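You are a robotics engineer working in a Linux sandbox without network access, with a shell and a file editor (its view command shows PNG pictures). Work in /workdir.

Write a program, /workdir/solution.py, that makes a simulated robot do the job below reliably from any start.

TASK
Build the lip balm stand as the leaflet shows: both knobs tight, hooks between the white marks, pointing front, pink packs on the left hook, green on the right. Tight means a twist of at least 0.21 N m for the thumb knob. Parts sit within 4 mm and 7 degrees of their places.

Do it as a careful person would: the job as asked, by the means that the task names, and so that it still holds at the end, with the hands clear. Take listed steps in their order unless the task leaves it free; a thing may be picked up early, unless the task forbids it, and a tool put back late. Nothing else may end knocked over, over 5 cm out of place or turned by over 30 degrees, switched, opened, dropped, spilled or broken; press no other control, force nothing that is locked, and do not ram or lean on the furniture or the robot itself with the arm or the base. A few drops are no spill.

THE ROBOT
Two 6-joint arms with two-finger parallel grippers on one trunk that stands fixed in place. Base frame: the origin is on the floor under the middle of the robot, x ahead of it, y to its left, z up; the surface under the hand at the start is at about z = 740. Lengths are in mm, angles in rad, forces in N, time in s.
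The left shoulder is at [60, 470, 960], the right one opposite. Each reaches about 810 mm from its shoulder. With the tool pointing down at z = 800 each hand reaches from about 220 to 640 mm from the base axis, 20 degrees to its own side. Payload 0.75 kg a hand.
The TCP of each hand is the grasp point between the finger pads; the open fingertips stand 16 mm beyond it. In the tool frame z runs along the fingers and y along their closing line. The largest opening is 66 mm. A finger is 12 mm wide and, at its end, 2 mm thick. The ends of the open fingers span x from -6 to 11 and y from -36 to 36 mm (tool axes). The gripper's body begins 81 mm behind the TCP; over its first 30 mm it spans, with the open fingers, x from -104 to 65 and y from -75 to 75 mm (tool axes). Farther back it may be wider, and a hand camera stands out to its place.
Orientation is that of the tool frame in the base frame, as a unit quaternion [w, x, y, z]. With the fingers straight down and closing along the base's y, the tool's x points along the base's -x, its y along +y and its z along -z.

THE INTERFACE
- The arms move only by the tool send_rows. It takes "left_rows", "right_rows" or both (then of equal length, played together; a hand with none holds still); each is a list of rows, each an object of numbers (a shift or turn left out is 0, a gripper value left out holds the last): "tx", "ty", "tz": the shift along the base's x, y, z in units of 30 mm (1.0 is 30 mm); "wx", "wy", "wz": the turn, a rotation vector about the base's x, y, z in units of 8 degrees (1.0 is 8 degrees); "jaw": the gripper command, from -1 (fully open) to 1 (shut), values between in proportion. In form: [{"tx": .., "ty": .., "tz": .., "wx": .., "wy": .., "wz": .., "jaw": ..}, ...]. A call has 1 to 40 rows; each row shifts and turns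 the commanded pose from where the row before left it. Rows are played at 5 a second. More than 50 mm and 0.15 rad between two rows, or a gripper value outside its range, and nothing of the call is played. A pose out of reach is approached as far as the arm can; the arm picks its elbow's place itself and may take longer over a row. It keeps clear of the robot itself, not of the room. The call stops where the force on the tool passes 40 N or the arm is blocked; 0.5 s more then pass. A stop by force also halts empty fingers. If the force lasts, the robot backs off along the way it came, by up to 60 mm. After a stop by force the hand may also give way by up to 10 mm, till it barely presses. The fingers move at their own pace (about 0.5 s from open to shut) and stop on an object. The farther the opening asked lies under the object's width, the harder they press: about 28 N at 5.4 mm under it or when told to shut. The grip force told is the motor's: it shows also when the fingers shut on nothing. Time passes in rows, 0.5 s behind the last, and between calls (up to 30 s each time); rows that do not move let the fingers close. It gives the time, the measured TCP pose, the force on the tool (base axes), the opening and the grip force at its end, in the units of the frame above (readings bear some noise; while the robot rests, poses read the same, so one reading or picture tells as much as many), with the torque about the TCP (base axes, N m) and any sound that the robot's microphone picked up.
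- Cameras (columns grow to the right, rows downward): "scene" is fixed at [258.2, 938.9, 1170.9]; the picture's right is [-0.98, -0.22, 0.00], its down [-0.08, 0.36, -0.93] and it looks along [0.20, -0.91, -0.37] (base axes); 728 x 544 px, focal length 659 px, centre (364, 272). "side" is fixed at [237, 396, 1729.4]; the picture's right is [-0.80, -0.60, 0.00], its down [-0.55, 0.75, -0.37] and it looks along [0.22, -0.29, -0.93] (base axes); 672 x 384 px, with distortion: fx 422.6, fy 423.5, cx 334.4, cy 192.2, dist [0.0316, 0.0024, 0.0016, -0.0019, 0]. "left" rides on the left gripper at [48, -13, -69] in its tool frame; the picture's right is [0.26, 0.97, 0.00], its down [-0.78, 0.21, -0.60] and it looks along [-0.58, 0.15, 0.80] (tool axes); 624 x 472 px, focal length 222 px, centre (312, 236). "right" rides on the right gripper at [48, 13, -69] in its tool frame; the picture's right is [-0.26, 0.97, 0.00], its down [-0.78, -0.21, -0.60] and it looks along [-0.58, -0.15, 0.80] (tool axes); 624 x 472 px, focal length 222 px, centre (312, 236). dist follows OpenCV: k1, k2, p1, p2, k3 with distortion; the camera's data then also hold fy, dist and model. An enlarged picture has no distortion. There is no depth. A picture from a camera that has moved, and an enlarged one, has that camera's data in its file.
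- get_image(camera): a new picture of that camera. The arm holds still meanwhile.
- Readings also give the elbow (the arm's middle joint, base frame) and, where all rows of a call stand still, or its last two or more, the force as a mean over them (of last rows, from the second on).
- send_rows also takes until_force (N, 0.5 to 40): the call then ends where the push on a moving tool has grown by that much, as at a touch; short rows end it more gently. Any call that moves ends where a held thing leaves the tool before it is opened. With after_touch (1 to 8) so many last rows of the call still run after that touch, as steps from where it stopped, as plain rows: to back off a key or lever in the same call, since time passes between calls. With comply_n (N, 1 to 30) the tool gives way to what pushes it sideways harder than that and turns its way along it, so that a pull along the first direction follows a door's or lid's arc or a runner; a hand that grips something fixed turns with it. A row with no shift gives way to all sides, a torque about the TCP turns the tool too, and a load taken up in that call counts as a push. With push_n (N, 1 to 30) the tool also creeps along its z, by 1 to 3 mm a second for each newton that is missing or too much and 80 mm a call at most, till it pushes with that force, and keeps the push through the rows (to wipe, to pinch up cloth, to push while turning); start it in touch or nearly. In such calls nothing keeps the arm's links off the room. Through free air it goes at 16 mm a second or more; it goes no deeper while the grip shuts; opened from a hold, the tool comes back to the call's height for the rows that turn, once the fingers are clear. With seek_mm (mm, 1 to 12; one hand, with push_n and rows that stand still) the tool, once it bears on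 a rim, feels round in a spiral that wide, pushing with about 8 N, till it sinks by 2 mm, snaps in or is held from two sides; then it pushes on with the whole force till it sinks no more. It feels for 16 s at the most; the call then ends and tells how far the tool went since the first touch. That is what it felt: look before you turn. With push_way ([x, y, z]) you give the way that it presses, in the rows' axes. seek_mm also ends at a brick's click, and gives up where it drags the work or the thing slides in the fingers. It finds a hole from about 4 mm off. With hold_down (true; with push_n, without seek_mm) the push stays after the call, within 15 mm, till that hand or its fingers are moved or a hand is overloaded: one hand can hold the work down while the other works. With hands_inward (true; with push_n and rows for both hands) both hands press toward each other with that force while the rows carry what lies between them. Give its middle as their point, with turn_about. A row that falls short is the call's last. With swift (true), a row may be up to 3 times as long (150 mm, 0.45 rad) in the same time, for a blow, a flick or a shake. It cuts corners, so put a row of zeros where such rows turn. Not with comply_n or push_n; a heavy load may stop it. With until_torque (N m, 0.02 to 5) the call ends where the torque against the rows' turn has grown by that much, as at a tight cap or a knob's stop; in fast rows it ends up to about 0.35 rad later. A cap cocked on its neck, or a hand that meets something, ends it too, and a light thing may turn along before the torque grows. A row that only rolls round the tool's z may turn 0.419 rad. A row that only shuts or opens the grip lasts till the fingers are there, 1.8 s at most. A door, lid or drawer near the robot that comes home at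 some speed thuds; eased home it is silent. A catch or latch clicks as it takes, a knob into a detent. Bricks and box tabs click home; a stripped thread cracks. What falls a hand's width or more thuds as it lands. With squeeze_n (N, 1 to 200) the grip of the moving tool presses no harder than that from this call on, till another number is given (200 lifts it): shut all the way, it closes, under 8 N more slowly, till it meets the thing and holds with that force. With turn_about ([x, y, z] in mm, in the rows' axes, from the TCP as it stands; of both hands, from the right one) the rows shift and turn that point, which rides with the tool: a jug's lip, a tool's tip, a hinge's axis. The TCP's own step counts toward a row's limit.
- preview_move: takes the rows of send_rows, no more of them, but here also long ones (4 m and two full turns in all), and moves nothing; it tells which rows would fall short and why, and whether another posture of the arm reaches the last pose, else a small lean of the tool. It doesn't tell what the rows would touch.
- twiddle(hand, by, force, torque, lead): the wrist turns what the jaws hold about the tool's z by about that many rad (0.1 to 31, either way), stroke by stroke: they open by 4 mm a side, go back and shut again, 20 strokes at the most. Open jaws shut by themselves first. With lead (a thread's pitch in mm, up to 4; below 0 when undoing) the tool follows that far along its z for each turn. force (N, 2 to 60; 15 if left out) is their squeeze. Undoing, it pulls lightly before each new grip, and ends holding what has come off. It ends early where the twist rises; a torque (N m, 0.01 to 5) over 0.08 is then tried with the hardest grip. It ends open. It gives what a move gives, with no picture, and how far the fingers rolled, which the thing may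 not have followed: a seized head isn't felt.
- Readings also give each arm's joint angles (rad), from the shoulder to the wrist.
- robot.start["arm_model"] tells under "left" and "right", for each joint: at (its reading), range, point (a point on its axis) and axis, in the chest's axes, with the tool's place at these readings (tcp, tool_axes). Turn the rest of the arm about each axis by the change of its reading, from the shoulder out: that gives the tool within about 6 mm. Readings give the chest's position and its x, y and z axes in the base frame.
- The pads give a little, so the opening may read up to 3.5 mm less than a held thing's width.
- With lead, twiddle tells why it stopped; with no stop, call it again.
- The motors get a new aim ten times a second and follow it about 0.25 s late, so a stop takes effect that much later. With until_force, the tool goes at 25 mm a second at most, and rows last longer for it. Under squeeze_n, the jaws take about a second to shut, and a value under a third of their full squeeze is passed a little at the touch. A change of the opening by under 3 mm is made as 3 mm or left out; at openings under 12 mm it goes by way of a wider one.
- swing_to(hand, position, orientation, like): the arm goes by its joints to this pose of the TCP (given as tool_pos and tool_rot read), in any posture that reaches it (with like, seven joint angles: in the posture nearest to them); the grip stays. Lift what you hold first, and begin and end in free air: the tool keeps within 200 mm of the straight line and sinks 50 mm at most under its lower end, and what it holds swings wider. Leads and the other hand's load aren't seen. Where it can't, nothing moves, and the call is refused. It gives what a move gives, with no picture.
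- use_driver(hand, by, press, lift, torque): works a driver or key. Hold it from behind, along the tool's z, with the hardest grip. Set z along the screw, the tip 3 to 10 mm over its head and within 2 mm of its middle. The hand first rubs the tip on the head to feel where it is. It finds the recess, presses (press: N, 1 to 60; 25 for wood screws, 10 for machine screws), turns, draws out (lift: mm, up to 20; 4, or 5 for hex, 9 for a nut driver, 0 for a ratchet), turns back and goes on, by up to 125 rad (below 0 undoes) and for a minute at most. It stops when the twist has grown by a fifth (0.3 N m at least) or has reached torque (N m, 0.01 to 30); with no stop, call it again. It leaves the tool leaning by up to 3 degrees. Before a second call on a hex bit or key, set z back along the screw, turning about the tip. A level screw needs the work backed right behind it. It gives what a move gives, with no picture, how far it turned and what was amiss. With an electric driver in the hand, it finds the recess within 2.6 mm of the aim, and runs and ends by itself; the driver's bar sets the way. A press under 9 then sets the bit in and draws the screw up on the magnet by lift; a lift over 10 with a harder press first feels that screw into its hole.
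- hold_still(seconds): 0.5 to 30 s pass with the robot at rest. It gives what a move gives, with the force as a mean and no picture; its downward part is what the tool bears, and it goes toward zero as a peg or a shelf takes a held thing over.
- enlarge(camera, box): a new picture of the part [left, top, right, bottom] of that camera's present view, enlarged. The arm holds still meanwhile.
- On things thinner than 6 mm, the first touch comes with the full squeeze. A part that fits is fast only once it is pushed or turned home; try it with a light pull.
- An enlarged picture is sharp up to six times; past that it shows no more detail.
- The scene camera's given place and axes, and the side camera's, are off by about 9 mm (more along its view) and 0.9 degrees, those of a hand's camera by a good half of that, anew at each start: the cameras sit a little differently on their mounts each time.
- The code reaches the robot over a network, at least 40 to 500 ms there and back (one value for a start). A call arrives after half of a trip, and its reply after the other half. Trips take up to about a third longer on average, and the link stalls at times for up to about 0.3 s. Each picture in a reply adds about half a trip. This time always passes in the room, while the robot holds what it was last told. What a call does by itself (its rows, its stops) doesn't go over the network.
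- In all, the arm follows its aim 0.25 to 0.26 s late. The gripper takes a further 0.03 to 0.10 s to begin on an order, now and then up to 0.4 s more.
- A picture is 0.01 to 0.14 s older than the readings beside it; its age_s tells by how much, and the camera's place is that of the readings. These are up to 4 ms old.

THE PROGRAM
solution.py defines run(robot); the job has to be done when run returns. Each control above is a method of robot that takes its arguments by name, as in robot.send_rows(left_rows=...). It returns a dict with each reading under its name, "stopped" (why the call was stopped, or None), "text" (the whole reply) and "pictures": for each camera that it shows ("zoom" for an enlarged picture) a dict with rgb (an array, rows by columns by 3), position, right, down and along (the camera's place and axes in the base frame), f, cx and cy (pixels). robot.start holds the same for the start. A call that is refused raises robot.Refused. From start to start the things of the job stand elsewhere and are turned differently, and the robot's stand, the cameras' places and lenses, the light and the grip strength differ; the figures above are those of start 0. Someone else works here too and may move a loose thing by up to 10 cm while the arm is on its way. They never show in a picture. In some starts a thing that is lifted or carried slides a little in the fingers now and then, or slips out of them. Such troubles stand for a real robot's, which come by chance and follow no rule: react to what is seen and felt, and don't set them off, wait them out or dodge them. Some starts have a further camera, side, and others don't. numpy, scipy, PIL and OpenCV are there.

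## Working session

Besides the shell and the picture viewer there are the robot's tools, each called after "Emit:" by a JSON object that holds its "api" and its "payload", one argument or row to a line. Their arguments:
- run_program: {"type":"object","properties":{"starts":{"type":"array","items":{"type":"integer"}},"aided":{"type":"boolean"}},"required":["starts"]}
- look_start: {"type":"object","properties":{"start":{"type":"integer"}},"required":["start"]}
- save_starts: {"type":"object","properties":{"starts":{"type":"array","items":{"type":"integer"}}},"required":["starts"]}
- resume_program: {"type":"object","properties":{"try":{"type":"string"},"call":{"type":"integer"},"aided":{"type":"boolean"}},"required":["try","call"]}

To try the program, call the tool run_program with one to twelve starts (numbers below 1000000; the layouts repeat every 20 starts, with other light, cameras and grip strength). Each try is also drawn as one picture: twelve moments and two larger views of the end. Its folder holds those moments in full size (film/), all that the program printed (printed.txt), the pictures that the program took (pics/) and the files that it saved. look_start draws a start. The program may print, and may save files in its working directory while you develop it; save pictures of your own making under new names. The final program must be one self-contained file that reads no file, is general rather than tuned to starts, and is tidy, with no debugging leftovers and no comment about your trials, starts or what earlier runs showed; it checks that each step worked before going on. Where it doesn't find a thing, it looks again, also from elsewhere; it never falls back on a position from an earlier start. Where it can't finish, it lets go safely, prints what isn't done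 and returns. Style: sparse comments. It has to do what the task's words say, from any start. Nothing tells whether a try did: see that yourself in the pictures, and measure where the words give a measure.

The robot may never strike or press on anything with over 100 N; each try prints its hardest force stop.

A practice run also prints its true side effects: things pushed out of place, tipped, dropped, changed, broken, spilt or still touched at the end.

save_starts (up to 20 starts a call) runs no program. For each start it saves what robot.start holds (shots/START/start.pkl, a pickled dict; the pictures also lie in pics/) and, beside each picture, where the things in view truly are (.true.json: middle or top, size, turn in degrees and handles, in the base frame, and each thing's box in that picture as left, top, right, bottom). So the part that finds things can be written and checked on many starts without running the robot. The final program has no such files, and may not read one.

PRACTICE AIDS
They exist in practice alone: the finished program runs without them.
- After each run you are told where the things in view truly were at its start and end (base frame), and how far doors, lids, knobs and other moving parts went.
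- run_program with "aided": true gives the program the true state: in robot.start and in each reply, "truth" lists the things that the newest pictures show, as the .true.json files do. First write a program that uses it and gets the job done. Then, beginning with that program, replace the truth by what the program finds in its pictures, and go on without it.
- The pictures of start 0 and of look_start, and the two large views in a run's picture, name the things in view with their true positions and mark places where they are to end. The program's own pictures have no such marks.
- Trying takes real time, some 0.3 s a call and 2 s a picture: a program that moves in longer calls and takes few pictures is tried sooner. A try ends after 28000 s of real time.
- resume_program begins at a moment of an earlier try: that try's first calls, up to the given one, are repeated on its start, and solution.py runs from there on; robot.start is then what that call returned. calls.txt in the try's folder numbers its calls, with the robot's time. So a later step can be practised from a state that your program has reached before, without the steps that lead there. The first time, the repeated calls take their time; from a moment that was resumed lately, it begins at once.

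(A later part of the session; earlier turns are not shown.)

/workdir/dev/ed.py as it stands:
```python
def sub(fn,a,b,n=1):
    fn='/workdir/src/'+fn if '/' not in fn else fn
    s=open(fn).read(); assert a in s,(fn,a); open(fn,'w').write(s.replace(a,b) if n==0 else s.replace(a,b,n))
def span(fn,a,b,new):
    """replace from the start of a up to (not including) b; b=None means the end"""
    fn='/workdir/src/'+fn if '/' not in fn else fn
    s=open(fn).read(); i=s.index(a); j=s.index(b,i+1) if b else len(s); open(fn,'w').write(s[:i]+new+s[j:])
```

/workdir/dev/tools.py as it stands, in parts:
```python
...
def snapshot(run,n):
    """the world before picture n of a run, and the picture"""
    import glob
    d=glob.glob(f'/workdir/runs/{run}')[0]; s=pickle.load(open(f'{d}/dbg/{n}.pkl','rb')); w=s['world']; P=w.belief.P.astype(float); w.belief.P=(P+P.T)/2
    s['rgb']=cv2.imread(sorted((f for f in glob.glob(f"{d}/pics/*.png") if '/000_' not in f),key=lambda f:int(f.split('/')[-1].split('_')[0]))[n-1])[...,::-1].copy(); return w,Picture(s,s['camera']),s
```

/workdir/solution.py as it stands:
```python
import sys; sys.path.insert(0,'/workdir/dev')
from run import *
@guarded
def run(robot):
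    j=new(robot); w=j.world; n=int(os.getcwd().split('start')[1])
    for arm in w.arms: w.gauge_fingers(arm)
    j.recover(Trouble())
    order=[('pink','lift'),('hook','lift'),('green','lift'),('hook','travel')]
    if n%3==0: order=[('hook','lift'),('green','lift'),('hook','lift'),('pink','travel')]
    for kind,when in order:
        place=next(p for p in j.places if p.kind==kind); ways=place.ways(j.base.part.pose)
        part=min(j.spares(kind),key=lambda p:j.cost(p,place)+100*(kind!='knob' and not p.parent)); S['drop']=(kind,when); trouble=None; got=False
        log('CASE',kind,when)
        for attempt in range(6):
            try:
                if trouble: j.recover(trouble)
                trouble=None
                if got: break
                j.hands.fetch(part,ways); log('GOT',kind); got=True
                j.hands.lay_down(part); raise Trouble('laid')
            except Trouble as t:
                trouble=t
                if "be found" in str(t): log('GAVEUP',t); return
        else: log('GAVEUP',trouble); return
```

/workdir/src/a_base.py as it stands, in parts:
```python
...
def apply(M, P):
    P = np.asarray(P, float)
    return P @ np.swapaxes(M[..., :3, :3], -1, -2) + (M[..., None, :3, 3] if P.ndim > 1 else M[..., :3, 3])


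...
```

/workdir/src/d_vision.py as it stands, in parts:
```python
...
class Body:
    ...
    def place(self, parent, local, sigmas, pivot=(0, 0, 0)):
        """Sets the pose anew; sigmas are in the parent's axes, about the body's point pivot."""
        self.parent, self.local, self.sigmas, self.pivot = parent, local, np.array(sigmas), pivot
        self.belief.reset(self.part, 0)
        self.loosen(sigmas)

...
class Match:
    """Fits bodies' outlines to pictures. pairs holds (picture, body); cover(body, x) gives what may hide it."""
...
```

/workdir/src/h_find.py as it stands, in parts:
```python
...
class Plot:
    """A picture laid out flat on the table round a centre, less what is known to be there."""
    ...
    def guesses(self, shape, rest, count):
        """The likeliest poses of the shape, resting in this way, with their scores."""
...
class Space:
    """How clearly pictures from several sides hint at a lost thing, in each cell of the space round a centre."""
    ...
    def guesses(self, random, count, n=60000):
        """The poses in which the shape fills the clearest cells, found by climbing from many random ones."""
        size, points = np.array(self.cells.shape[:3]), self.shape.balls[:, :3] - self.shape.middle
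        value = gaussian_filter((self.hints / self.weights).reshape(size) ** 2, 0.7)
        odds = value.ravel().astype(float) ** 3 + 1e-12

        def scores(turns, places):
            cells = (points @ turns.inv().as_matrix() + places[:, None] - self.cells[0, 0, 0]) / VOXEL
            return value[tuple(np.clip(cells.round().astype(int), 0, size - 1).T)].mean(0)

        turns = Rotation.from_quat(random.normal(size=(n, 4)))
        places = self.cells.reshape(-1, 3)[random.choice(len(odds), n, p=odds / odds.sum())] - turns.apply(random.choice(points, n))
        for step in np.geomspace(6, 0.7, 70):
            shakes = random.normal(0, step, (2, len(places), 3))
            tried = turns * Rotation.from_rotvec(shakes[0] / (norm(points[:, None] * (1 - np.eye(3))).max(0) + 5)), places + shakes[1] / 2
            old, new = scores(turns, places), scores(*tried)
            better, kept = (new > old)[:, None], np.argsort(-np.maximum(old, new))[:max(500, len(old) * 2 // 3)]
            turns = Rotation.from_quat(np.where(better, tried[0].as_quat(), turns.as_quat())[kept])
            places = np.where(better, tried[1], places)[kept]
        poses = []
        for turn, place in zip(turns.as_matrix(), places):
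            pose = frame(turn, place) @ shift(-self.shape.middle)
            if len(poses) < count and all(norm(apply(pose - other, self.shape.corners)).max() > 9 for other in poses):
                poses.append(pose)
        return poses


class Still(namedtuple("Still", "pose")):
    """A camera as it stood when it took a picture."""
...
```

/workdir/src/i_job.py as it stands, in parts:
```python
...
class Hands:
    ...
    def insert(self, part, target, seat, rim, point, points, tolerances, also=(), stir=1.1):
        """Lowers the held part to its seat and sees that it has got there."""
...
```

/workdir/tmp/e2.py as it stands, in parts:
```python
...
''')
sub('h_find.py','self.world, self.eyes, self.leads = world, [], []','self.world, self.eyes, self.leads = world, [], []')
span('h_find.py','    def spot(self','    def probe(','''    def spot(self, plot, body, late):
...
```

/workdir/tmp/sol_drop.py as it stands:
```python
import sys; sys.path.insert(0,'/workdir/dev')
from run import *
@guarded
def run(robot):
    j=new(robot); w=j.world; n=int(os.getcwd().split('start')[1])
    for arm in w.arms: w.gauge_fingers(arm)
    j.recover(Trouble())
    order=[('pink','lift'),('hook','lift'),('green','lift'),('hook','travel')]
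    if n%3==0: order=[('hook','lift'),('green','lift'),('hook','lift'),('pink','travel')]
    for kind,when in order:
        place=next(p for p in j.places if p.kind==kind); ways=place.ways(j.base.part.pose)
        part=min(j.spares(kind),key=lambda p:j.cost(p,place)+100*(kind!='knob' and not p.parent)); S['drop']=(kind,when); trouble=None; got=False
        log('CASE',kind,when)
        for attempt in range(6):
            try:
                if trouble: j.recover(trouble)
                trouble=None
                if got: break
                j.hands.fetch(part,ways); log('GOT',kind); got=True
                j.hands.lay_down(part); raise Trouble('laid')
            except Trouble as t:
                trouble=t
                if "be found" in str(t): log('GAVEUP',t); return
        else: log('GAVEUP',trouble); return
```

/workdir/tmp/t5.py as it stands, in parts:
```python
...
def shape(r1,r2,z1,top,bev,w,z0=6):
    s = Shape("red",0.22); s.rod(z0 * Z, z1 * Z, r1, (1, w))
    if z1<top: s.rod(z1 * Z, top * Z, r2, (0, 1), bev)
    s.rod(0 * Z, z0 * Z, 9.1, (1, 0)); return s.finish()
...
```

```bash
cd /workdir && cat src/j_main.py; cat src/i_job.py
```

```text
from i_job import *

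# ---------------------------------------------------------------- the job

ATTEMPTS, HOPELESS = 8, 60


class Job:
    def __init__(self, robot):
        self.world = World(robot)
        self.hands, self.finder = Hands(self.world), Finder(self.world)
        self.planner = self.hands.planner
        self.base, self.steps = leaflet_steps()
        self.places = sum(self.steps, [])
        self.base.part = next(body for body in self.world.lost if body.kind == "foot")
        self.reviewed = False

    def spares(self, kind):
        """The parts of this kind that aren't mounted; one that is in a hand comes alone."""
        loose = [part for part in self.world.all(kind) if not any(place.part is part for place in self.places)]
        return [part for part in loose if part.parent in self.world.arms] or loose

    def cost(self, part, place):
        plan = self.planner.plan(part, place.ways(self.base.part.pose))
        return plan.cost if plan else HOPELESS

    def choose(self, places):
        """The price of the place to fill next, its part and the place, with an eye on the step's other place."""
        loads, options = [arm.load for arm in self.world.arms if arm.load], []
        for place in places:
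            for part in self.spares(place.kind):
                price, kept = self.cost(part, place), (part.parent, part.local)
                total = price - 100 * (part in loads)
                part.parent, part.local, place.part = self.base.part, place.nominal, part
                for other in places:
                    if other is not place and not loads:
                        total += 0.9 * min([self.cost(spare, other) for spare in self.spares(other.kind)], default=0)
                (part.parent, part.local), place.part = kept, None
                options.append((total, price, part, place))
        return min(options, key=lambda option: option[0])[1:]

    def draw_foot(self):
        """Draws the foot toward where the hands get at it best; False if that can't be done."""
        pull = self.planner.drag(self.base.part)
        if pull:
            self.world.park(self.world.other(pull[0]), loaded=True)
            self.hands.drag(self.base.part, *pull)
        return bool(pull)

    def mount(self, part, place):
        hands, self.reviewed = self.hands, False
        seat = place.seat @ place.turn(hands.fetch(part, place.ways(self.base.part.pose)))
        skill = dict(post=hands.set_post, bar=hands.set_bar, knob=hands.set_knob, hook=hands.set_hook).get(place.kind, hands.set_pack)
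        skill(part, place, seat)

    def misfit(self, place):
        """Looks how far a mounted part is from its seat."""
        world, part, support, pivot = self.world, place.part, place.on.part, place.fit.pivot
        part.loosen(np.divide(place.fit.sigmas, 2))
        world.survey(part, support, np.r_[outline(part), around(apply(part.pose, pivot), 30)], tolerance(0.9, 0.9, 2, 2.5),
                     world.nearest(part.pose[:3, 3]), 2, [support.parent] * bool(support.parent))
        return gap(place.seat @ shift(pivot), part.seat @ shift(pivot))

    def finish(self, place):
        """Tightens, or checks and corrects, a part that has been put in its place."""
        if place.kind == "knob":
            good = self.hands.tighten(place.part, place.on.part)
        else:
            good = (np.abs(self.misfit(place)) <= place.fit.limits).all()
        if not good:
            place.corrections += 1
            if place.corrections <= 4 and (place.kind == "knob" or self.correct(place)):
                return
            print("The %s may sit amiss." % place.name)
        place.done = True

    def correct(self, place):
        """Slides a hook or a pack to its place; a post or the bar is left to be taken up again."""
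        part = place.part
        if place.kind in ("post", "bar"):
            place.part = None
            return True
        plan = self.planner.shifting(part, place.on.part.pose @ place.seat)
        if plan:
            self.reviewed = False
            self.hands.grasp(plan.arm, part, plan.grip)
            place.part = None
            (self.hands.slide_hook if place.kind == "hook" else self.hands.slide_pack)(part, place)
        return bool(plan)

    def advance(self):
        """Does the next thing that the leaflet asks for; at the end it checks the hooks and packs once more."""
        step = next((step for step in self.steps if not all(place.done for place in step)), None)
        if step is None:
            for place in sum(self.steps[3:], []):
                place.done, self.reviewed = False, True
            return
        waiting = [place for place in step if not place.done]
        begun = [place for place in waiting if place.part]
        if begun:
            return self.finish(begun[0])
        ahead = waiting + (self.steps[4] if step is self.steps[3] else [])
        if not all(self.planner.reaches(place, self.base.part) for place in ahead) and self.draw_foot():
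            return
        price, part, place = self.choose(waiting)
        if price > DEAR and self.draw_foot():
            return
        if price == HOPELESS and part.parent in self.world.arms:
            self.hands.lay_down(part)
            raise Trouble("the %s had to be put down" % NAMES[part.kind])
        self.mount(part, place)

    def withdraw(self, arm):
        """Frees the hand from whatever it was doing."""
        world, part, arm.ahead = self.world, arm.load, []
        if not part:
            if world.clearance(arm, arm.width)(arm.q[None])[0] < 15:
                arm.grip(min(66, max(arm.width + 8, 14)))
                world.retreat(arm)
            return
        for place in self.places:
            if place.kind == part.kind and not place.part and place.on.part in world.things:
                corners = place.on.part.pose @ place.way
                way = np.array([pose[:3, 3] for a, b in zip(corners, corners[1:]) for pose in between(a, b, 4)])
                k = np.argmin(norm(way - part.pose[:3, 3]))
                if k and norm(way[k] - part.pose[:3, 3]) < 30:
                    path = arm.solve(np.array([shift(point - way[k]) @ arm.pose for point in way[k::-1]]))
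                    if arm.chain.follows(path):
                        world.make_room(arm, path)
                        arm.drive(path)
                    return

    def recover(self, trouble):
        """Gets the hands clear and finds again what has gone missing."""
        world, near = self.world, None
        body = trouble.body if trouble.body in world.things else None
        for arm in world.arms:
            self.withdraw(arm)
        if body and body.parent in world.arms:
            if not self.hands.find_in_hand(body):
                self.hands.lay_down(body)
        elif body:
            for arm in world.arms:
                if arm.load:
                    world.park(arm, loaded=True)
            world.forget(body)
        for place in self.places:
            if place.part not in world.things:
                place.part, place.done = None, False
        for lost in [lost for lost in world.lost if world.stocked]:
            near = apply(lost.pose, lost.shape.middle)
            for place in self.places:
                if place.kind == lost.kind and not place.part and place.on.part in world.things and lost in world.lost:
                    if norm(gap(place.on.part.pose @ place.seat, lost.pose)[:3]) < 90 and self.finder.probe(
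                            lost, place.on.part, place.seat, np.add(place.fit.sigmas, place.fit.stray), place.fit.pivot):
                        place.part = lost
        self.finder.take_stock(near)

    def let_go(self):
        """Leaves both hands empty and clear of the work, as far as that can be done."""
        for arm in sorted(self.world.arms, key=lambda arm: bool(arm.load)) * 2:
            try:
                self.withdraw(arm)
                if arm.load:
                    self.hands.lay_down(arm.load)
                self.world.park(arm)
            except Trouble as trouble:
                print("While withdrawing:", trouble)

    def run(self):
        best, failures, trouble = 0, 0, Trouble()
        for arm in self.world.arms:
            self.world.gauge_fingers(arm)
        while failures < ATTEMPTS and not (self.reviewed and all(place.done for place in self.places)):
            try:
                if trouble:
                    self.recover(trouble)
                trouble = None
                self.advance()
            except Trouble as new:
                print("Trying again:", new)
                trouble, failures = new, failures + 1
            if sum(place.done for place in self.places) > best:
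                best, failures = best + 1, 0
        self.let_go()
        undone = [place.name for place in self.places if not place.done]
        print("Not done: " + ", ".join(undone) if undone else "The stand is built.")


def run(robot):
    Job(robot).run()
from h_find import *

# ---------------------------------------------------------------- handling the parts

CREEP, FIRM = 2.9, 0.42
MOST_PULL = GIVE * [7, 9, 7, 2, 2, 0.5]


class Hands:
    """The skills. Each raises Trouble if it doesn't come off."""

    def __init__(self, world):
        self.world, self.planner = world, Planner(world)

    def opening(self, arm, part, tool, width):
        """The widest useful opening that the neighbours leave room for."""
        blocks, spares = self.world.blocks([part]), np.array([16, 13, 10, 8, 6])
        rooms = np.array([block_gap(moved_balls(tool, arm.finger_balls(width + spare)), blocks) for spare in spares])
        return width + spares[np.argmax(rooms >= np.minimum(rooms[-1], spares / 2) - 0.5)]

    def grasp(self, arm, part, grip):
        world = self.world
        giver = part.parent if part.parent in world.arms else None
        world.travel(arm, arm.solve(part.pose @ grip.entry @ BACK), self.opening(arm, part, part.pose @ grip.entry, grip.span))
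        for back in (-18, -4):
            near = around(apply(part.pose @ grip.entry, PAD), 18)
            points = near if back > -10 and part.kind in ("post", "bar") else np.r_[near, outline(part)]
            if not part.parent:
                part.loosen(LYING)
            world.survey(part, arm, points, tolerance(1.2, 1.2, 2.5, 2.5), None if giver else world.other(arm), 1)
            if not self.planner.allows(arm, part.pose @ grip.entry, grip.span, part):
                raise Trouble("the %s has shifted" % NAMES[part.kind])
            if not arm.line(part.pose @ grip.entry @ shift(0, 0, back), 6):
                raise Trouble("something is in the way to the " + NAMES[part.kind])
            arm.settle(part.pose @ grip.entry @ shift(0, 0, back))
        for _ in range(2):
            arm.settle(part.pose @ grip.entry, rounds=2)
            off = gap(np.eye(4), inverse(arm.pose @ shift(PAD)) @ part.pose @ grip.entry @ shift(PAD)) * [1, 0, 1, 0, 1, 0]
            if norm(off[:3]) < 2.8:
                arm.grip(0, squeeze_n=10 if grip.width == BLISTER else 200)
                break
        if grip.span > grip.width and grip.width + 1 < arm.width < grip.span + 2:
            self.draw_out(arm, part)
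            raise Trouble("the %s had to be drawn into the open first" % NAMES[part.kind])
        if not max(0.22 * grip.width, grip.width - 4.5) < arm.width < grip.width + 1.9:
            self.planner.shun(part.kind, grip)
            raise Trouble("the %s wasn't caught" % NAMES[part.kind])
        if part.parent in world.all("block"):
            part.parent.loosen(3 * LYING)
        askew = 1 + (grip.span > grip.width)
        part.place(arm, nudge(shift(PAD), off) @ inverse(grip.pose @ shift(PAD)), askew * IN_HAND, apply(grip.pose, PAD))
        arm.load, arm.hold = part, grip
        if giver:
            self.release(giver)

    def draw_out(self, arm, post):
        """Slides a post that has stayed askew between the fingers toward the side that the hand leans to."""
        way, start = unit(np.cross(post.pose[:3, 2], Z)), arm.pose
        moves = np.array([shift(-np.sign(way @ start[:3, 2]) * way * far + 2 * Z) for far in range(15, 51, 5)])
        blocks = [(ALOFT @ pose, half) for pose, half in self.world.blocks([post])]
        balls = np.r_[moved_balls(post.pose, post.shape.balls), moved_balls(start, arm.hand_balls(arm.width + 11))]
        move = moves[np.argmax(np.minimum(block_gap(moved_balls(ALOFT @ moves, balls), blocks), 15) + np.arange(len(moves)) / 10)]
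        arm.line(move @ start, 4)
        post.place(None, shift(gap(start, arm.pose)[:3] * [1, 1, 0]) @ post.pose, FLAT, apply(inverse(post.pose) @ start, PAD))
        self.release(arm)
        self.world.survey(post, arm, outline(post), tolerance(1.5, 1.5, 2, 2), self.world.other(arm), 1)

    def release(self, arm):
        arm.load = None
        arm.grip(arm.width + 11)
        self.world.retreat(arm)

    def lift(self, part, astride):
        """Raises the part just taken. A hook that sits astride binds unless it is pulled at its saddle and rocked."""
        arm, start, pose = part.parent, part.parent.pose, part.pose
        rows = np.arange(1, 9)
        rocks = np.c_[1.5 * np.sin(rows * np.pi / 4) - 1, 0 * rows, 1.5 * np.sin(rows * np.pi / 2)] * DEG @ pose[:3, :3].T

        def rise():
            return arm.pose[2, 3] - start[2, 3]

        for _ in range(8):
            if astride and rise() < 21:
                tools = [shift(0, 0, rise() + row) @ spin(rock, apply(pose, -8 * Z)) @ start for row, rock in zip(rows, rocks)]
                arm.drive(arm.solve(np.array(tools)), force=6 * Z, point=part.seat[:3, 3])
        if not astride or rise() >= 21:
            arm.line(LIFT @ start, 6)
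        if rise() < 32:
            arm.line(start, 3)
            part.place(None, pose, FALLEN)
            self.release(arm)
            raise Missing(part, "sticks")

    def check_hold(self, part):
        part.loosen(SLIP / 2)
        self.world.survey(part, part.parent, outline(part), tolerance(1.5, 1.5, 2.5, 2.5), self.world.other(part.parent), 1)

    def find_in_hand(self, part):
        """Looks for a held part that has slid or swung far in the fingers."""
        world, arm, seat = self.world, part.parent, part.seat
        for swing in np.array([0, 25, -25, 50, -50, 80, -80]) * DEG:
            part.place(arm, spin(swing * Y, PAD) @ seat, 2.5 * SLIP, apply(inverse(seat), PAD))
            try:
                world.survey(part, arm, outline(part), tolerance(1.5, 1.5, 2.5, 2.5), world.other(arm), 1 + (swing == 0))
                return True
            except Missing:
                part.place(arm, seat, SLIP, apply(inverse(seat), PAD))
        return False

    def lay_down(self, part):
        """Puts the held part on the table, where it has to be found anew."""
        arm, pose = part.parent, self.planner.berth(part)
        if pose is not None:
            self.world.travel(arm, arm.solve(LIFT @ pose @ inverse(part.seat)))
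            arm.line(pose @ inverse(part.seat), 4, until_force=15)
            part.place(None, part.pose, FALLEN)
            self.release(arm)
            self.world.forget(part)

    def fetch(self, part, ways):
        """Gets the part into a hand and to the start of one of the ways; gives that way's number."""
        world, planner = self.world, self.planner
        for _ in range(7):
            plan = planner.plan(part, ways)
            if plan is None:
                raise Trouble("no way to handle the " + NAMES[part.kind])
            arm, taker = plan.arm, world.other(plan.arm)
            if arm.load is not part:
                astride = part.kind == "hook" and part.pose[2, 3] > TABLE + 45 and part.pose[2, 2] > 0.9
                self.grasp(arm, part, plan.grip)
                self.lift(part, astride)
                self.check_hold(part)
            elif not plan.second:
                world.travel(arm, arm.solve(ways[plan.way][0] @ inverse(part.seat)))
                return plan.way
            else:
                world.travel(arm, arm.solve(plan.meeting @ plan.grip.pose))
                self.check_hold(part)
                if norm(gap(inverse(plan.grip.pose), part.seat)[3:]) < 8 * DEG:
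                    self.grasp(taker, part, plan.second)
                    self.check_hold(part)
        self.lay_down(part)
        raise Trouble("no good grip on the " + NAMES[part.kind])

    def align(self, part, target, seat, point, points, tolerances, also=()):
        """Brings the held part to a pose in the target's frame, checked by sight."""
        world, arm = self.world, part.parent
        for look in range(3):
            world.survey(part, target, points, tolerances, world.other(arm), 1 if look else 3, also)
            miss = gap(part.pose @ shift(point), target.pose @ seat @ shift(point))
            if norm(miss[:3]) < 2.5 and norm(miss[3:]) < 1.2 * DEG and look:
                return
            tool = target.pose @ seat @ inverse(part.seat)
            if not self.planner.allows(arm, tool, arm.width, part):
                raise Trouble("the %s has shifted in the fingers" % NAMES[part.kind])
            arm.settle(tool, apply(part.seat, point))

    def offset(self, part, target, seat):
        return apply(inverse(target.pose @ seat), part.pose[:3, 3])

    def sink(self, part, target, seat, rim, stir):
        """Lowers the held part past a rim that lies this high over its seat; where it catches, it stirs and comes anew."""
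        arm, aim = part.parent, np.zeros(3)

        def tool(offset):
            return target.pose @ seat @ shift(offset) @ inverse(part.seat)

        for peck in range(3):
            if peck:
                arm.line(tool(aim + (rim + 4) * Z), 3)
                arm.settle(tool(aim + (rim + 4) * Z), part.seat[:3, 3], 0.7, 2)
            arm.line(tool(aim + (rim - 6) * Z), 2)
            landed = self.offset(part, target, seat)
            if landed[2] > rim - 3.5:
                ring = [tool(aim + point + (rim - 3) * Z) for point in circle(1.5 * stir, 8)] + [tool(aim + (rim - 6) * Z)]
                arm.drive(arm.solve(np.array(ring)), force=-4 * Z, point=part.seat[:3, 3])
            if self.offset(part, target, seat)[2] < rim - 3.5:
                return arm.line(tool(-2 * Z), 3)
            aim = (aim - 0.6 * landed + self.world.random.normal(0, 0.4 * stir, 3)) * [1, 1, 0]
        return False

    def insert(self, part, target, seat, rim, point, points, tolerances, also=(), stir=1.1):
        """Lowers the held part to its seat and sees that it has got there."""
        world, arm = self.world, part.parent
        for _ in range(6):
            self.align(part, target, shift(0, 0, rim + 5) @ seat, point, points, tolerances, also)
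            sunk = self.sink(part, target, seat, rim, stir)
            self.steady()
            part.loosen(SLIP / 2)
            if sunk:
                world.survey(part, target, np.r_[points, outline(part)], tolerance(1.2, 1, 3, 5), world.other(arm), 2, also)
                miss = self.offset(part, target, seat)
                if miss[2] < 3 and norm(miss[:2]) < 6:
                    return
            arm.line(shift(0, 0, max(3, rim + 6 - self.offset(part, target, seat)[2])) @ arm.pose, 3)
        raise Trouble("the %s doesn't go into its place" % NAMES[part.kind])

    def leave(self, part, place, rise=0.0):
        """Lets go of a part that now rests at its place."""
        arm, place.part = part.parent, part
        part.place(place.on.part, shift(0, 0, rise) @ place.seat, place.fit.sigmas, place.fit.pivot)
        self.release(arm)
        self.steady()

    def steady(self):
        """The stand's top has some play and its foot slides, so they may lie elsewhere after a touch."""
        for foot in self.world.all("foot"):
            foot.loosen(LYING / 4)
            for body in self.world.all("post", "bar"):
                if body.parent is foot:
                    body.loosen([0, 0, 0, 0.008, 0.008, 0.005] if body.kind == "post" else [1.5, 1.5, 0.1, 0.008, 0.002, 0.008])

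    def set_post(self, post, place, seat):
        world, foot = self.world, place.on.part
        mouth = apply(foot.pose @ seat, 36 * Z)
        world.survey(post, foot, np.r_[outline(post), around(mouth, 20)], tolerance(1.5, 1.5, 0.7, 2), world.other(post.parent))
        self.insert(post, foot, seat, 36, 0 * Z, around(mouth + 8 * Z, 24), tolerance(0.6, 1, 1, 1.5))
        self.leave(post, place)

    def set_bar(self, bar, place, seat):
        world, foot, posts = self.world, place.on.part, self.world.all("post")
        studs = np.concatenate([around(apply(post.pose, 224 * Z), 25) for post in posts])
        world.survey(bar, foot, np.r_[studs, outline(bar)], tolerance(1, 1.5, 1, 1), world.other(bar.parent), 3, posts)
        self.insert(bar, foot, seat, 33, 0 * Z, studs, tolerance(0.6, 1, 1, 0.4), posts)
        self.leave(bar, place)

    def set_knob(self, knob, place, seat):
        post = place.on.part
        top = around(apply(post.pose, 224 * Z), 28)
        self.insert(knob, post, shift(0, 0, 7.9) @ seat, 6, 0 * Z, top, tolerance(0.5, 1, 2, 1e3), self.world.all("bar"))
        self.leave(knob, place, 7.9)

    def thread_left(self, knob, post, watcher):
        """How far the knob has yet to turn before it meets the bar."""
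        world, points = self.world, around(knob.pose[:3, 3] + 5 * Z, 28)
        knob.loosen([0, 0, 0.5, 0, 0, 0])
        self.steady()
        world.survey(knob, post, points, tolerance(1, 0.25, 3, 1e3), watcher, 2, world.all("bar"))
        return (knob.seat[2, 3] - BAR_Z + FLOOR_Z) / LEAD

    def wrench(self, arm, path):
        """Turns in small steps; True if the knob stands firm: the twist is high, or the fingers ride over its corners."""
        twist, widths = 0, [arm.width]
        for q in np.linspace(path[0], path[-1], 12)[1:]:
            if twist < FIRM:
                arm.drive([q])
                twist, widths = max(twist, arm.twist), widths + [arm.width]
        return twist >= FIRM or (twist > -0.25 * arm.pose[2, 2] and np.ptp(widths) > 0.7)

    def tighten(self, knob, post):
        """Runs the knob down in long strokes, then in short ones; True once it has stood firm twice."""
        world = self.world
        arm, grips = self.planner.stroke(knob, knob.pose)
        if arm is None:
            raise Trouble("no way to turn the knob")
        stride, swift = (3, dict(swift=True)) if grips[0][2, 2] < -0.99 else (1, {})
        arm.ahead = arm.solve(knob.pose @ grips[::3])
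        world.travel(arm, arm.solve(knob.pose @ grips[0] @ BACK), 43)
        world.survey(knob, arm, around(knob.pose[:3, 3], 40), tolerance(1, 1, 1e3, 1e3), world.other(arm), 1, [post])
        arm.line(knob.pose @ grips[0], 6)
        left, firm, crept, unseen, stalled = self.thread_left(knob, post, world.other(arm)), 0, 0, 0, 0
        wary = False
        while firm < 2 and crept < 12:
            arm.settle(knob.pose @ grips[0])
            path, short = arm.solve(knob.pose @ grips), wary or left <= CREEP
            world.make_room(arm, path)
            arm.grip(0, squeeze_n=200)
            if not 26 < arm.width < 34:
                raise Trouble("the knob wasn't caught")
            if short:
                wary = self.wrench(arm, path[:7])
                firm += wary
            else:
                path = path[:int((left - CREEP + 0.8) / STROKE_STEP) + 1]
                wary = not arm.drive(path[::-stride][::-1], force=-3 * Z, **swift) or arm.twist > FIRM
            done = np.argmin(np.abs(path - arm.q).max(1))
            arm.drive([arm.q])
            arm.grip(43)
            arm.drive(path[:done + 1:stride][::-1], **swift)
            arm.learn()
            turned = done * STROKE_STEP
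            crept, unseen = crept + max(turned, 0.5) * short, unseen + max(turned, 0.5)
            knob.local, left = shift(0, 0, -LEAD * min(turned, max(left, 0))) @ knob.local, left - turned
            if unseen > 4 or left < 6 or wary:
                hoped, left = left, self.thread_left(knob, post, world.other(arm))
                stalled, unseen = (stalled + unseen) * (left > hoped + 0.6 * unseen and left > CREEP), 0
            if stalled > 14:
                raise Trouble("the knob doesn't run down")
        arm.ahead = []
        world.retreat(arm)
        post.parent.loosen(3 * LYING)
        world.survey(post.parent, arm, outline(post.parent), tolerance(2, 2, 2, 1), world.other(arm), 1)
        return firm == 2 and left < 2.5 * CREEP

    def set_hook(self, hook, place, seat):
        world, bar = self.world, place.on.part
        world.survey(hook, bar, outline(hook, bar), tolerance(1.5, 1.5, 1, 0.6), world.other(hook.parent))
        saddle = around(apply(bar.pose @ seat, 8 * Z), 30)
        self.insert(hook, bar, shift(0, -0.4, 0) @ seat, 17, -17 * Z, saddle, tolerance(0.5, 1, 1.5, 1), stir=1.5)
        self.slide_hook(hook, place)

    def slide_hook(self, hook, place):
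        """Centres the held hook between its marks and lets go."""
        world, bar, arm = self.world, place.on.part, hook.parent
        for _ in range(4):
            hook.loosen(SLIP / 3)
            world.survey(hook, bar, around(hook.pose[:3, 3], 35), tolerance(0.5, 1, 3, 3), world.other(arm), 1)
            miss = gap(place.seat, inverse(bar.pose) @ hook.pose)
            if (np.abs(miss) > [40, 4, 7, 0.25, 0.25, 0.2]).any():
                raise Trouble("the hook doesn't sit on the bar")
            if abs(miss[0]) < 1.2 and miss[2] < 2:
                break
            arm.settle(shift(bar.pose[:3, :3] @ (miss[:3] * [-1, 0, -1] + Z)) @ arm.pose, hook.seat[:3, 3], tolerance=0.7)
            self.steady()
        self.leave(hook, place)

    def set_pack(self, pack, place, seat):
        world, arm, hook = self.world, pack.parent, place.on.part
        way = [shift(0, -7, 0) @ place.way[1], *place.way[1:]]
        world.survey(pack, hook, outline(pack, hook), tolerance(1.5, 1.5, 1.5, 2), world.other(arm), 3, [hook.parent])
        self.align(pack, hook, way[0], HOLE, around(apply(hook.pose @ way[1], HOLE), 35), tolerance(0.7, 0.7, 2, 2))
        path = arm.solve(hook.pose @ np.array([pose for a, b in zip(way, way[1:]) for pose in between(a, b, 3)]) @ inverse(pack.seat))
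        world.make_room(arm, path)
        arm.drive(path)
        self.slide_pack(pack, place, 12)

    def slide_pack(self, pack, place, reach=45):
        """Brings the held pack, which is on the rod, to its depth and lets go."""
        world, arm, hook = self.world, pack.parent, place.on.part
        goal = shift(0, 0, 1.5) @ place.seat
        for look in range(4):
            pack.loosen(SLIP / (3 if look else 1))
            self.steady()
            world.survey(pack, hook, outline(pack, hook), tolerance(0.8, 1, 2, 2), world.other(arm), 1, [hook.parent])
            miss = gap(goal @ shift(HOLE), inverse(hook.pose) @ pack.pose @ shift(HOLE))
            if (np.abs(miss) > [7, reach, 8, 0.3, 0.4, 0.5]).any():
                raise Trouble("the pack isn't on the rod")
            if (np.abs(miss) < [2, 1.2, 2.5, 0.06, 0.08, 0.045]).all():
                break
            arm.settle(hook.pose @ goal @ inverse(pack.seat), apply(pack.seat, HOLE), tolerance=0.8)
        self.leave(pack, place)

    def drag(self, foot, arm, grip, poses):
        """Draws the foot along by a socket or post that lies loosely between the fingers."""
        world, fork, socket = self.world, grip.pose, apply(grip.pose, PAD)
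        world.travel(arm, arm.solve(foot.pose @ fork @ BACK), grip.width + 12)
        world.survey(foot, arm, around(apply(foot.pose, socket), 60), tolerance(2, 2, 3, 3), world.other(arm), 1)
        poses = foot.pose @ inverse(poses[0]) @ poses
        arm.settle(poses[0] @ fork, tolerance=2)
        arm.grip(grip.width)
        path, pull, k = arm.solve(poses @ fork), np.zeros(6), 1
        world.make_room(arm, path)
        # The joints are soft, so the command creeps ahead till the foot comes along.
        for _ in range(4 * len(path)):
            if k < len(path) and arm.drive([path[k] + pull] * 2):
                pull = np.clip(pull + 0.7 * (path[k] - arm.q), -MOST_PULL, MOST_PULL)
                k += norm(apply(arm.pose, PAD) - apply(poses[k], socket)) < 7
            else:
                break
        here = arm.q
        arm.drive([here + share * (arm.chain.solve(arm.aim) - arm.lead(here)) for share in (0.75, 0.5, 0.25, 0, 0)])
        arm.grip(grip.width + 12)
        reached = poses[np.argmin(norm(apply(poses, socket) - apply(arm.pose_at(here), PAD)))]
        foot.place(None, reached, LYING * [6, 6, 1, 1, 1, 8], socket)
        self.steady()
        world.retreat(arm)
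        world.survey(foot, arm, outline(foot), tolerance(2, 2, 2, 1), world.other(arm), 2)
```

```bash
cd /workdir && export OMP_NUM_THREADS=1 && ls runs | tail -14 && dev/ev.sh 040_start2 "CASE\|TROUBLE\|GOT\|GAVEUP\|DROP\|HUNT\|PROBE\|Error\|LIES" && ls runs/040_start2/dbg | sort -n | tail -3 && cat dev/ev.sh
```

```text
039_start0
039_start1
039_start2
039_start3
039_start5
039_start6
039_start7
039_start9
040_start2
040_start3
040_start5
040_start6
040_start7
040_start9
== 040_start2 [90 t136 c29]
[51 t82 c18] PROBE hook on block True [-2.59  1.65 -1.33]
[52 t82 c19] PROBE hook on block True [-2.87  1.8   0.18]
[53 t82 c19] PROBE pink on block True [-4.21  2.82  0.11]
[54 t82 c19] PROBE green on block True [-3.66  2.42 -0.15]
[55 t82 c19] PROBE green on block True [-3.68  2.72 -0.12]
[56 t82 c20] PROBE pink on block True [-2.99  2.54 -0.17]
[70 t105 c28] CASE pink lift
[83 t129 c28] DROP pink [352.   5. 844.]
[86 t132 c28] LIES [([347.0, 3.0, 801.0], 6), ([407.0, -90.0, 801.0], 3), ([343.0, -81.0, 801.0], 3), ([419.0, -7.0, 801.0], 3)]
[86 t132 c28] TROUBLE the pink pack has slipped out | drop < <lambda> < fetch
ValueError: operands could not be broadcast together with shapes (91,121) (91,122) 
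48.pkl
49.jpg
49.pkl
#!/bin/bash
# ev.sh RUN [pattern]: events of all starts
for d in /workdir/runs/$1*; do echo "== ${d##*/} $(tail -1 $d/log.txt | cut -d']' -f1)]"; grep -h "${2:-TROUBLE\|STOP\|SOUND\|TRUTH\|DRAG\|sink False\|Error\|REPLACED\|ADDED}" $d/log.txt | cut -c1-${3:-190} | head -${4:-12}; done
```

```bash
cd /workdir && export OMP_NUM_THREADS=1 && cat > tmp/t10.py <<'E'
import sys; sys.path.insert(0,'/workdir/dev')
from tools import *
w,p,s=snapshot('040_start2',49)
b=w.lost[0]; print([b.kind for b in w.lost],p.camera.name)
centre=apply(b.pose,b.shape.middle)*[1,1,0]+TABLE*Z
t=time.time(); sp=Space(b.shape,centre); sp.add(Plot(w,p,centre)); print(time.time()-t)
g=sp.guesses(w.random,14); print(time.time()-t)
for M in g[:4]: print(apply(M,b.shape.middle))
p.camera=Still(p.camera.pose)
b.place(None,g[0],FALLEN,b.shape.middle)
m=Match(w.belief,[(p,b)],w.cover).run(2); print(m.quality,time.time()-t)
E
python3 tmp/t10.py; cmp solution.py tmp/sol_drop.py
```

```text
['pink'] scene
0.22737383842468262
1.8214900493621826
[382.33 -51.97 687.57]
[377.47 -66.46 697.14]
[379.45 -60.11 699.48]
[381.99 -52.84 692.81]
0.06576988677095875 1.8792777061462402
```

```bash
cd /workdir && python3 - <<'E'
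import sys; sys.path.insert(0,'dev')
from ed import *
sub('h_find.py',"""        odds = value.ravel().astype(float) ** 3 + 1e-12
""","""        odds, value = value.ravel().astype(float) ** 3 + 1e-12, np.pad(value, 1)
""")
sub('h_find.py',"return value[tuple(np.clip(cells.round().astype(int), 0, size - 1).T)].mean(0)","return value[tuple(np.clip(cells.round().astype(int) + 1, 0, size + 1).T)].mean(0)")
E
export OMP_NUM_THREADS=1; python3 tmp/t10.py
```

```text
['pink'] scene
0.1891019344329834
2.166229009628296
[367.41 -96.66 764.4 ]
[370.18 -89.12 758.61]
[367.96 -96.27 764.18]
[367.85 -95.8  761.28]
0.4033738531717045 2.2371129989624023
```

Emit:
{"api": "run_program", "payload": {
  "starts": [2,3,5,6,7,9],
  "aided": true
}}

```text
start 2: the program ran to its end; ended at 609 s after 321 calls; force stops 0; side effects: none; picture: runs/041_start2/film.png
truly, at the start (base frame, mm): stand foot middle [543.0, 202.0, 764.0], turned -96.0 degrees; square post middle [525.0, 368.0, 748.0], turned -92.0 degrees; square post middle [518.0, 431.0, 748.0], turned -100.0 degrees; cross bar middle [375.0, 187.0, 750.0], turned 62.0 degrees; display hook middle [552.0, -26.0, 787.0], turned -98.0 degrees; lip balm pack middle [355.0, 2.0, 801.0], turned -98.0 degrees; lip balm pack middle [407.0, -90.0, 801.0], turned -98.0 degrees; display hook middle [540.0, -109.0, 787.0], turned -98.0 degrees; lip balm pack middle [343.0, -81.0, 801.0], turned -98.0 degrees; lip balm pack middle [419.0, -7.0, 801.0], turned -98.0 degrees; thumb knob middle [307.0, 337.0, 750.0], turned -135.0 degrees; thumb knob middle [372.0, 366.0, 750.0], turned 81.0 degrees; parts block middle [470.0, -57.0, 768.0], turned -98.0 degrees; lotion pump middle [398.0, 534.0, 815.0],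 turned 0.0 degrees; lotion pump middle [473.0, 534.0, 815.0], turned 0.0 degrees; lotion pump middle [548.0, 534.0, 815.0], turned 0.0 degrees
truly, at the end (base frame, mm): stand foot middle [543.0, 202.0, 764.0], turned -96.0 degrees; square post middle [525.0, 368.0, 748.0], turned -92.0 degrees; square post middle [518.0, 431.0, 748.0], turned -100.0 degrees; cross bar middle [375.0, 187.0, 750.0], turned 62.0 degrees; display hook middle [415.0, 90.0, 745.0], turned 43.0 degrees; lip balm pack middle [346.0, 267.0, 749.0], turned -32.0 degrees; lip balm pack middle [406.0, -91.0, 801.0], turned -100.0 degrees; display hook middle [542.0, -114.0, 787.0], turned -100.0 degrees; lip balm pack middle [342.0, -80.0, 801.0], turned -100.0 degrees; lip balm pack middle [482.0, -17.0, 765.0], turned -97.0 degrees; thumb knob middle [307.0, 337.0, 750.0], turned -135.0 degrees; thumb knob middle [372.0, 366.0, 750.0], turned 81.0 degrees; parts block middle [473.0, -60.0, 768.0], turned -100.0 degrees; stand leaflet middle [755.0, 261.0, 873.0], turned -89.0 degrees

start 3: the program ran to its end; ended at 918 s after 427 calls; force stops 0; side effects: none; picture: runs/041_start3/film.png
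truly, at the start (base frame, mm): stand foot middle [468.0, 99.0, 764.0], turned -86.0 degrees; square post middle [470.0, 267.0, 748.0], turned -87.0 degrees; square post middle [431.0, 354.0, 748.0], turned -77.0 degrees; cross bar middle [295.0, 93.0, 750.0], turned -72.0 degrees; display hook middle [543.0, -118.0, 787.0], turned -89.0 degrees; lip balm pack middle [344.0, -121.0, 801.0], turned -89.0 degrees; lip balm pack middle [410.0, -204.0, 801.0], turned -89.0 degrees; display hook middle [544.0, -202.0, 787.0], turned -89.0 degrees; lip balm pack middle [346.0, -205.0, 801.0], turned -89.0 degrees; lip balm pack middle [409.0, -120.0, 801.0], turned -89.0 degrees; thumb knob middle [317.0, 244.0, 750.0], turned -8.0 degrees; thumb knob middle [269.0, 395.0, 750.0], turned 10.0 degrees; lotion pump middle [348.0, 434.0, 815.0], turned 0.0 degrees; lotion pump middle [423.0, 434.0, 815.0], turned 0.0 degrees; lotion pump middle [498.0, 434.0, 815.0], turned 0.0 degrees; pump rack middle [423.0, 440.0, 785.0], turned -90.0 degrees
truly, at the end (base frame, mm): stand foot middle [468.0, 99.0, 764.0], turned -86.0 degrees; square post middle [470.0, 267.0, 748.0], turned -87.0 degrees; square post middle [431.0, 354.0, 748.0], turned -77.0 degrees; cross bar middle [295.0, 93.0, 750.0], turned -72.0 degrees; display hook middle [313.0, -54.0, 748.0], turned 173.0 degrees; lip balm pack middle [459.0, -355.0, 750.0], turned -166.0 degrees; lip balm pack middle [422.0, -210.0, 801.0], turned -83.0 degrees; display hook middle [361.0, 64.0, 745.0], turned 16.0 degrees; lip balm pack middle [379.0, -336.0, 749.0], turned -80.0 degrees; lip balm pack middle [407.0, -127.0, 801.0], turned -84.0 degrees; thumb knob middle [317.0, 244.0, 750.0], turned -8.0 degrees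; thumb knob middle [269.0, 395.0, 750.0], turned 10.0 degrees; parts block middle [471.0, -162.0, 768.0], turned -83.0 degrees; teal t-shirt middle [425.0, -529.0, 763.0], its own corners (two of the hem, then the upper outer ends) [[348.0, -578.0, 742.0], [434.0, -609.0, 755.0], [507.0, -592.0, 751.0], [357.0, -446.0, 741.0]], the middle of its top edge [537.0, -523.0, 754.0], 24% lying open; stand leaflet middle [710.0, 195.0, 873.0], turned -89.0 degrees

start 5: the program ran to its end; ended at 1062 s after 481 calls; force stops 0; side effects: none; picture: runs/041_start5/film.png
truly, at the start (base frame, mm): stand foot middle [539.0, 146.0, 764.0], turned -94.0 degrees; square post middle [520.0, 315.0, 748.0], turned -90.0 degrees; square post middle [498.0, 400.0, 748.0], turned -84.0 degrees; cross bar middle [359.0, 164.0, 750.0], turned -121.0 degrees; display hook middle [601.0, -86.0, 787.0], turned -106.0 degrees; lip balm pack middle [410.0, -32.0, 801.0], turned -106.0 degrees; lip balm pack middle [449.0, -131.0, 801.0], turned -106.0 degrees; display hook middle [578.0, -167.0, 787.0], turned -106.0 degrees; lip balm pack middle [387.0, -113.0, 801.0], turned -106.0 degrees; lip balm pack middle [472.0, -50.0, 801.0], turned -106.0 degrees; thumb knob middle [346.0, 316.0, 750.0], turned -61.0 degrees; thumb knob middle [345.0, 410.0, 750.0], turned 153.0 degrees; lotion pump middle [398.0, 484.0, 815.0], turned 0.0 degrees; lotion pump middle [473.0, 484.0, 815.0], turned 0.0 degrees; lotion pump middle [548.0, 484.0, 815.0], turned 0.0 degrees; pump rack middle [473.0, 490.0, 785.0], turned -90.0 degrees
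truly, at the end (base frame, mm): stand foot middle [539.0, 146.0, 764.0], turned -94.0 degrees; square post middle [520.0, 315.0, 748.0], turned -90.0 degrees; square post middle [498.0, 400.0, 748.0], turned -84.0 degrees; cross bar middle [359.0, 164.0, 750.0], turned -121.0 degrees; display hook middle [375.0, 192.0, 764.0], turned -168.0 degrees; lip balm pack middle [369.0, 45.0, 749.0], turned 136.0 degrees; lip balm pack middle [460.0, -143.0, 801.0], turned -102.0 degrees; display hook middle [344.0, 255.0, 748.0], turned -150.0 degrees; lip balm pack middle [348.0, -179.0, 749.0], turned 56.0 degrees; lip balm pack middle [477.0, -60.0, 801.0], turned -102.0 degrees; thumb knob middle [346.0, 316.0, 750.0], turned -61.0 degrees; thumb knob middle [345.0, 410.0, 750.0], turned 153.0 degrees; lotion pump middle [548.0, 484.0, 815.0], turned 0.0 degrees; lotion pump middle [473.0, 484.0, 815.0], turned 0.0 degrees; lotion pump middle [398.0, 484.0, 815.0], turned 0.0 degrees; pump rack middle [473.0, 490.0, 785.0], turned -90.0 degrees

start 6: the program ran to its end; ended at 510 s after 261 calls; force stops 0; side effects: none; picture: runs/041_start6/film.png
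truly, at the start (base frame, mm): stand foot middle [482.0, 104.0, 764.0], turned -105.0 degrees; square post middle [452.0, 276.0, 748.0], turned -94.0 degrees; square post middle [461.0, 353.0, 748.0], turned -103.0 degrees; cross bar middle [281.0, 53.0, 750.0], turned -86.0 degrees; display hook middle [564.0, -97.0, 787.0], turned -77.0 degrees; lip balm pack middle [370.0, -141.0, 801.0], turned -77.0 degrees; lip balm pack middle [452.0, -208.0, 801.0], turned -77.0 degrees; display hook middle [583.0, -178.0, 787.0], turned -77.0 degrees; lip balm pack middle [389.0, -223.0, 801.0], turned -77.0 degrees; lip balm pack middle [433.0, -126.0, 801.0], turned -77.0 degrees; thumb knob middle [298.0, 279.0, 750.0], turned 96.0 degrees; thumb knob middle [306.0, 341.0, 750.0], turned 94.0 degrees; parts block middle [498.0, -155.0, 768.0], turned -77.0 degrees; lotion pump middle [348.0, 434.0, 815.0], turned 0.0 degrees; lotion pump middle [423.0, 434.0, 815.0], turned 0.0 degrees; lotion pump middle [498.0, 434.0, 815.0], turned 0.0 degrees
truly, at the end (base frame, mm): stand foot middle [482.0, 104.0, 764.0], turned -105.0 degrees; square post middle [452.0, 276.0, 748.0], turned -94.0 degrees; square post middle [461.0, 353.0, 748.0], turned -103.0 degrees; cross bar middle [281.0, 53.0, 750.0], turned -86.0 degrees; display hook middle [561.0, -95.0, 787.0], turned -74.0 degrees; lip balm pack middle [372.0, -148.0, 801.0], turned -74.0 degrees; lip balm pack middle [457.0, -212.0, 801.0], turned -74.0 degrees; display hook middle [350.0, 164.0, 748.0], turned 95.0 degrees; lip balm pack middle [420.0, -209.0, 800.0], turned -74.0 degrees; lip balm pack middle [433.0, -131.0, 801.0], turned -74.0 degrees; thumb knob middle [298.0, 279.0, 750.0], turned 96.0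 degrees; thumb knob middle [306.0, 341.0, 750.0], turned 94.0 degrees; parts block middle [498.0, -157.0, 768.0], turned -74.0 degrees; lotion pump middle [348.0, 434.0, 815.0], turned 0.0 degrees; lotion pump middle [423.0, 434.0, 815.0], turned 0.0 degrees; lotion pump middle [498.0, 434.0, 815.0], turned 0.0 degrees

start 7: the program ran to its end; ended at 296 s after 157 calls; force stops 0; side effects: none; picture: runs/041_start7/film.png
truly, at the start (base frame, mm): stand foot middle [548.0, 169.0, 764.0], turned -92.0 degrees; square post middle [520.0, 315.0, 748.0], turned -90.0 degrees; square post middle [495.0, 390.0, 748.0], turned -96.0 degrees; cross bar middle [350.0, 153.0, 750.0], turned -58.0 degrees; display hook middle [556.0, -22.0, 787.0], turned -94.0 degrees; lip balm pack middle [358.0, -10.0, 801.0], turned -94.0 degrees; lip balm pack middle [418.0, -98.0, 801.0], turned -94.0 degrees; display hook middle [551.0, -106.0, 787.0], turned -94.0 degrees; lip balm pack middle [353.0, -94.0, 801.0], turned -94.0 degrees; lip balm pack middle [423.0, -14.0, 801.0], turned -94.0 degrees; thumb knob middle [337.0, 292.0, 750.0], turned 111.0 degrees; thumb knob middle [317.0, 417.0, 750.0], turned 104.0 degrees; lotion pump middle [398.0, 484.0, 815.0], turned 0.0 degrees; lotion pump middle [473.0, 484.0, 815.0], turned 0.0 degrees; lotion pump middle [548.0, 484.0, 815.0], turned 0.0 degrees; pump rack middle [473.0, 490.0, 785.0], turned -90.0 degrees
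truly, at the end (base frame, mm): stand foot middle [548.0, 169.0, 764.0], turned -92.0 degrees; square post middle [520.0, 315.0, 748.0], turned -90.0 degrees; square post middle [495.0, 390.0, 748.0], turned -96.0 degrees; cross bar middle [350.0, 153.0, 750.0], turned -58.0 degrees; display hook middle [550.0, -18.0, 761.0], turned -95.0 degrees; lip balm pack middle [387.0, 231.0, 749.0], turned -43.0 degrees; lip balm pack middle [421.0, -98.0, 801.0], turned -96.0 degrees; display hook middle [553.0, -111.0, 787.0], turned -96.0 degrees; lip balm pack middle [357.0, -92.0, 801.0], turned -96.0 degrees; lip balm pack middle [430.0, -15.0, 801.0], turned -96.0 degrees; thumb knob middle [337.0, 292.0, 750.0], turned 111.0 degrees; thumb knob middle [317.0, 417.0, 750.0], turned 104.0 degrees; teal t-shirt middle [475.0, -479.0, 763.0], its own corners (two of the hem, then the upper outer ends) [[398.0, -528.0, 742.0], [484.0, -559.0, 755.0], [557.0, -543.0, 751.0], [407.0, -396.0, 741.0]], the middle of its top edge [586.0, -473.0, 754.0], 24% lying open; parts block middle [480.0, -62.0, 768.0], turned -96.0 degrees; stand leaflet middle [754.0, 202.0, 873.0], turned -87.0 degrees

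start 9: the program ran to its end; ended at 730 s after 338 calls; force stops 0; side effects: none; picture: runs/041_start9/film.png
truly, at the start (base frame, mm): stand foot middle [479.0, 202.0, 764.0], turned 123.0 degrees; square post middle [525.0, 377.0, 748.0], turned -90.0 degrees; square post middle [488.0, 416.0, 748.0], turned -92.0 degrees; cross bar middle [296.0, 205.0, 750.0], turned 84.0 degrees; display hook middle [508.0, -20.0, 787.0], turned -85.0 degrees; lip balm pack middle [310.0, -35.0, 801.0], turned -85.0 degrees; lip balm pack middle [381.0, -114.0, 801.0], turned -85.0 degrees; display hook middle [515.0, -103.0, 787.0], turned -85.0 degrees; lip balm pack middle [317.0, -119.0, 801.0], turned -85.0 degrees; lip balm pack middle [375.0, -30.0, 801.0], turned -85.0 degrees; thumb knob middle [318.0, 379.0, 750.0], turned 107.0 degrees; thumb knob middle [310.0, 469.0, 750.0], turned 10.0 degrees; parts block middle [435.0, -67.0, 768.0], turned -85.0 degrees; lotion pump middle [398.0, 534.0, 815.0], turned 0.0 degrees; lotion pump middle [473.0, 534.0, 815.0], turned 0.0 degrees; lotion pump middle [548.0, 534.0, 815.0], turned 0.0 degrees
truly, at the end (base frame, mm): stand foot middle [479.0, 202.0, 764.0], turned 123.0 degrees; square post middle [525.0, 377.0, 748.0], turned -90.0 degrees; square post middle [488.0, 416.0, 748.0], turned -92.0 degrees; cross bar middle [296.0, 205.0, 750.0], turned 84.0 degrees; display hook middle [511.0, -23.0, 778.0], turned -75.0 degrees; lip balm pack middle [317.0, -35.0, 801.0], turned -86.0 degrees; lip balm pack middle [378.0, -115.0, 801.0], turned -86.0 degrees; display hook middle [399.0, 140.0, 751.0], turned 20.0 degrees; lip balm pack middle [323.0, -119.0, 801.0], turned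 -86.0 degrees; lip balm pack middle [369.0, 114.0, 760.0], turned -98.0 degrees; thumb knob middle [318.0, 379.0, 750.0], turned 107.0 degrees; thumb knob middle [310.0, 469.0, 750.0], turned 10.0 degrees; teal t-shirt middle [475.0, -429.0, 763.0], its own corners (two of the hem, then the upper outer ends) [[398.0, -478.0, 742.0], [484.0, -509.0, 755.0], [557.0, -492.0, 751.0], [407.0, -346.0, 741.0]], the middle of its top edge [586.0, -423.0, 754.0], 24% lying open; lotion pump middle [398.0, 534.0, 815.0], turned 0.0 degrees; lotion pump middle [473.0, 534.0, 815.0], turned 0.0 degrees; lotion pump middle [548.0, 534.0, 815.0], turned 0.0 degrees
```

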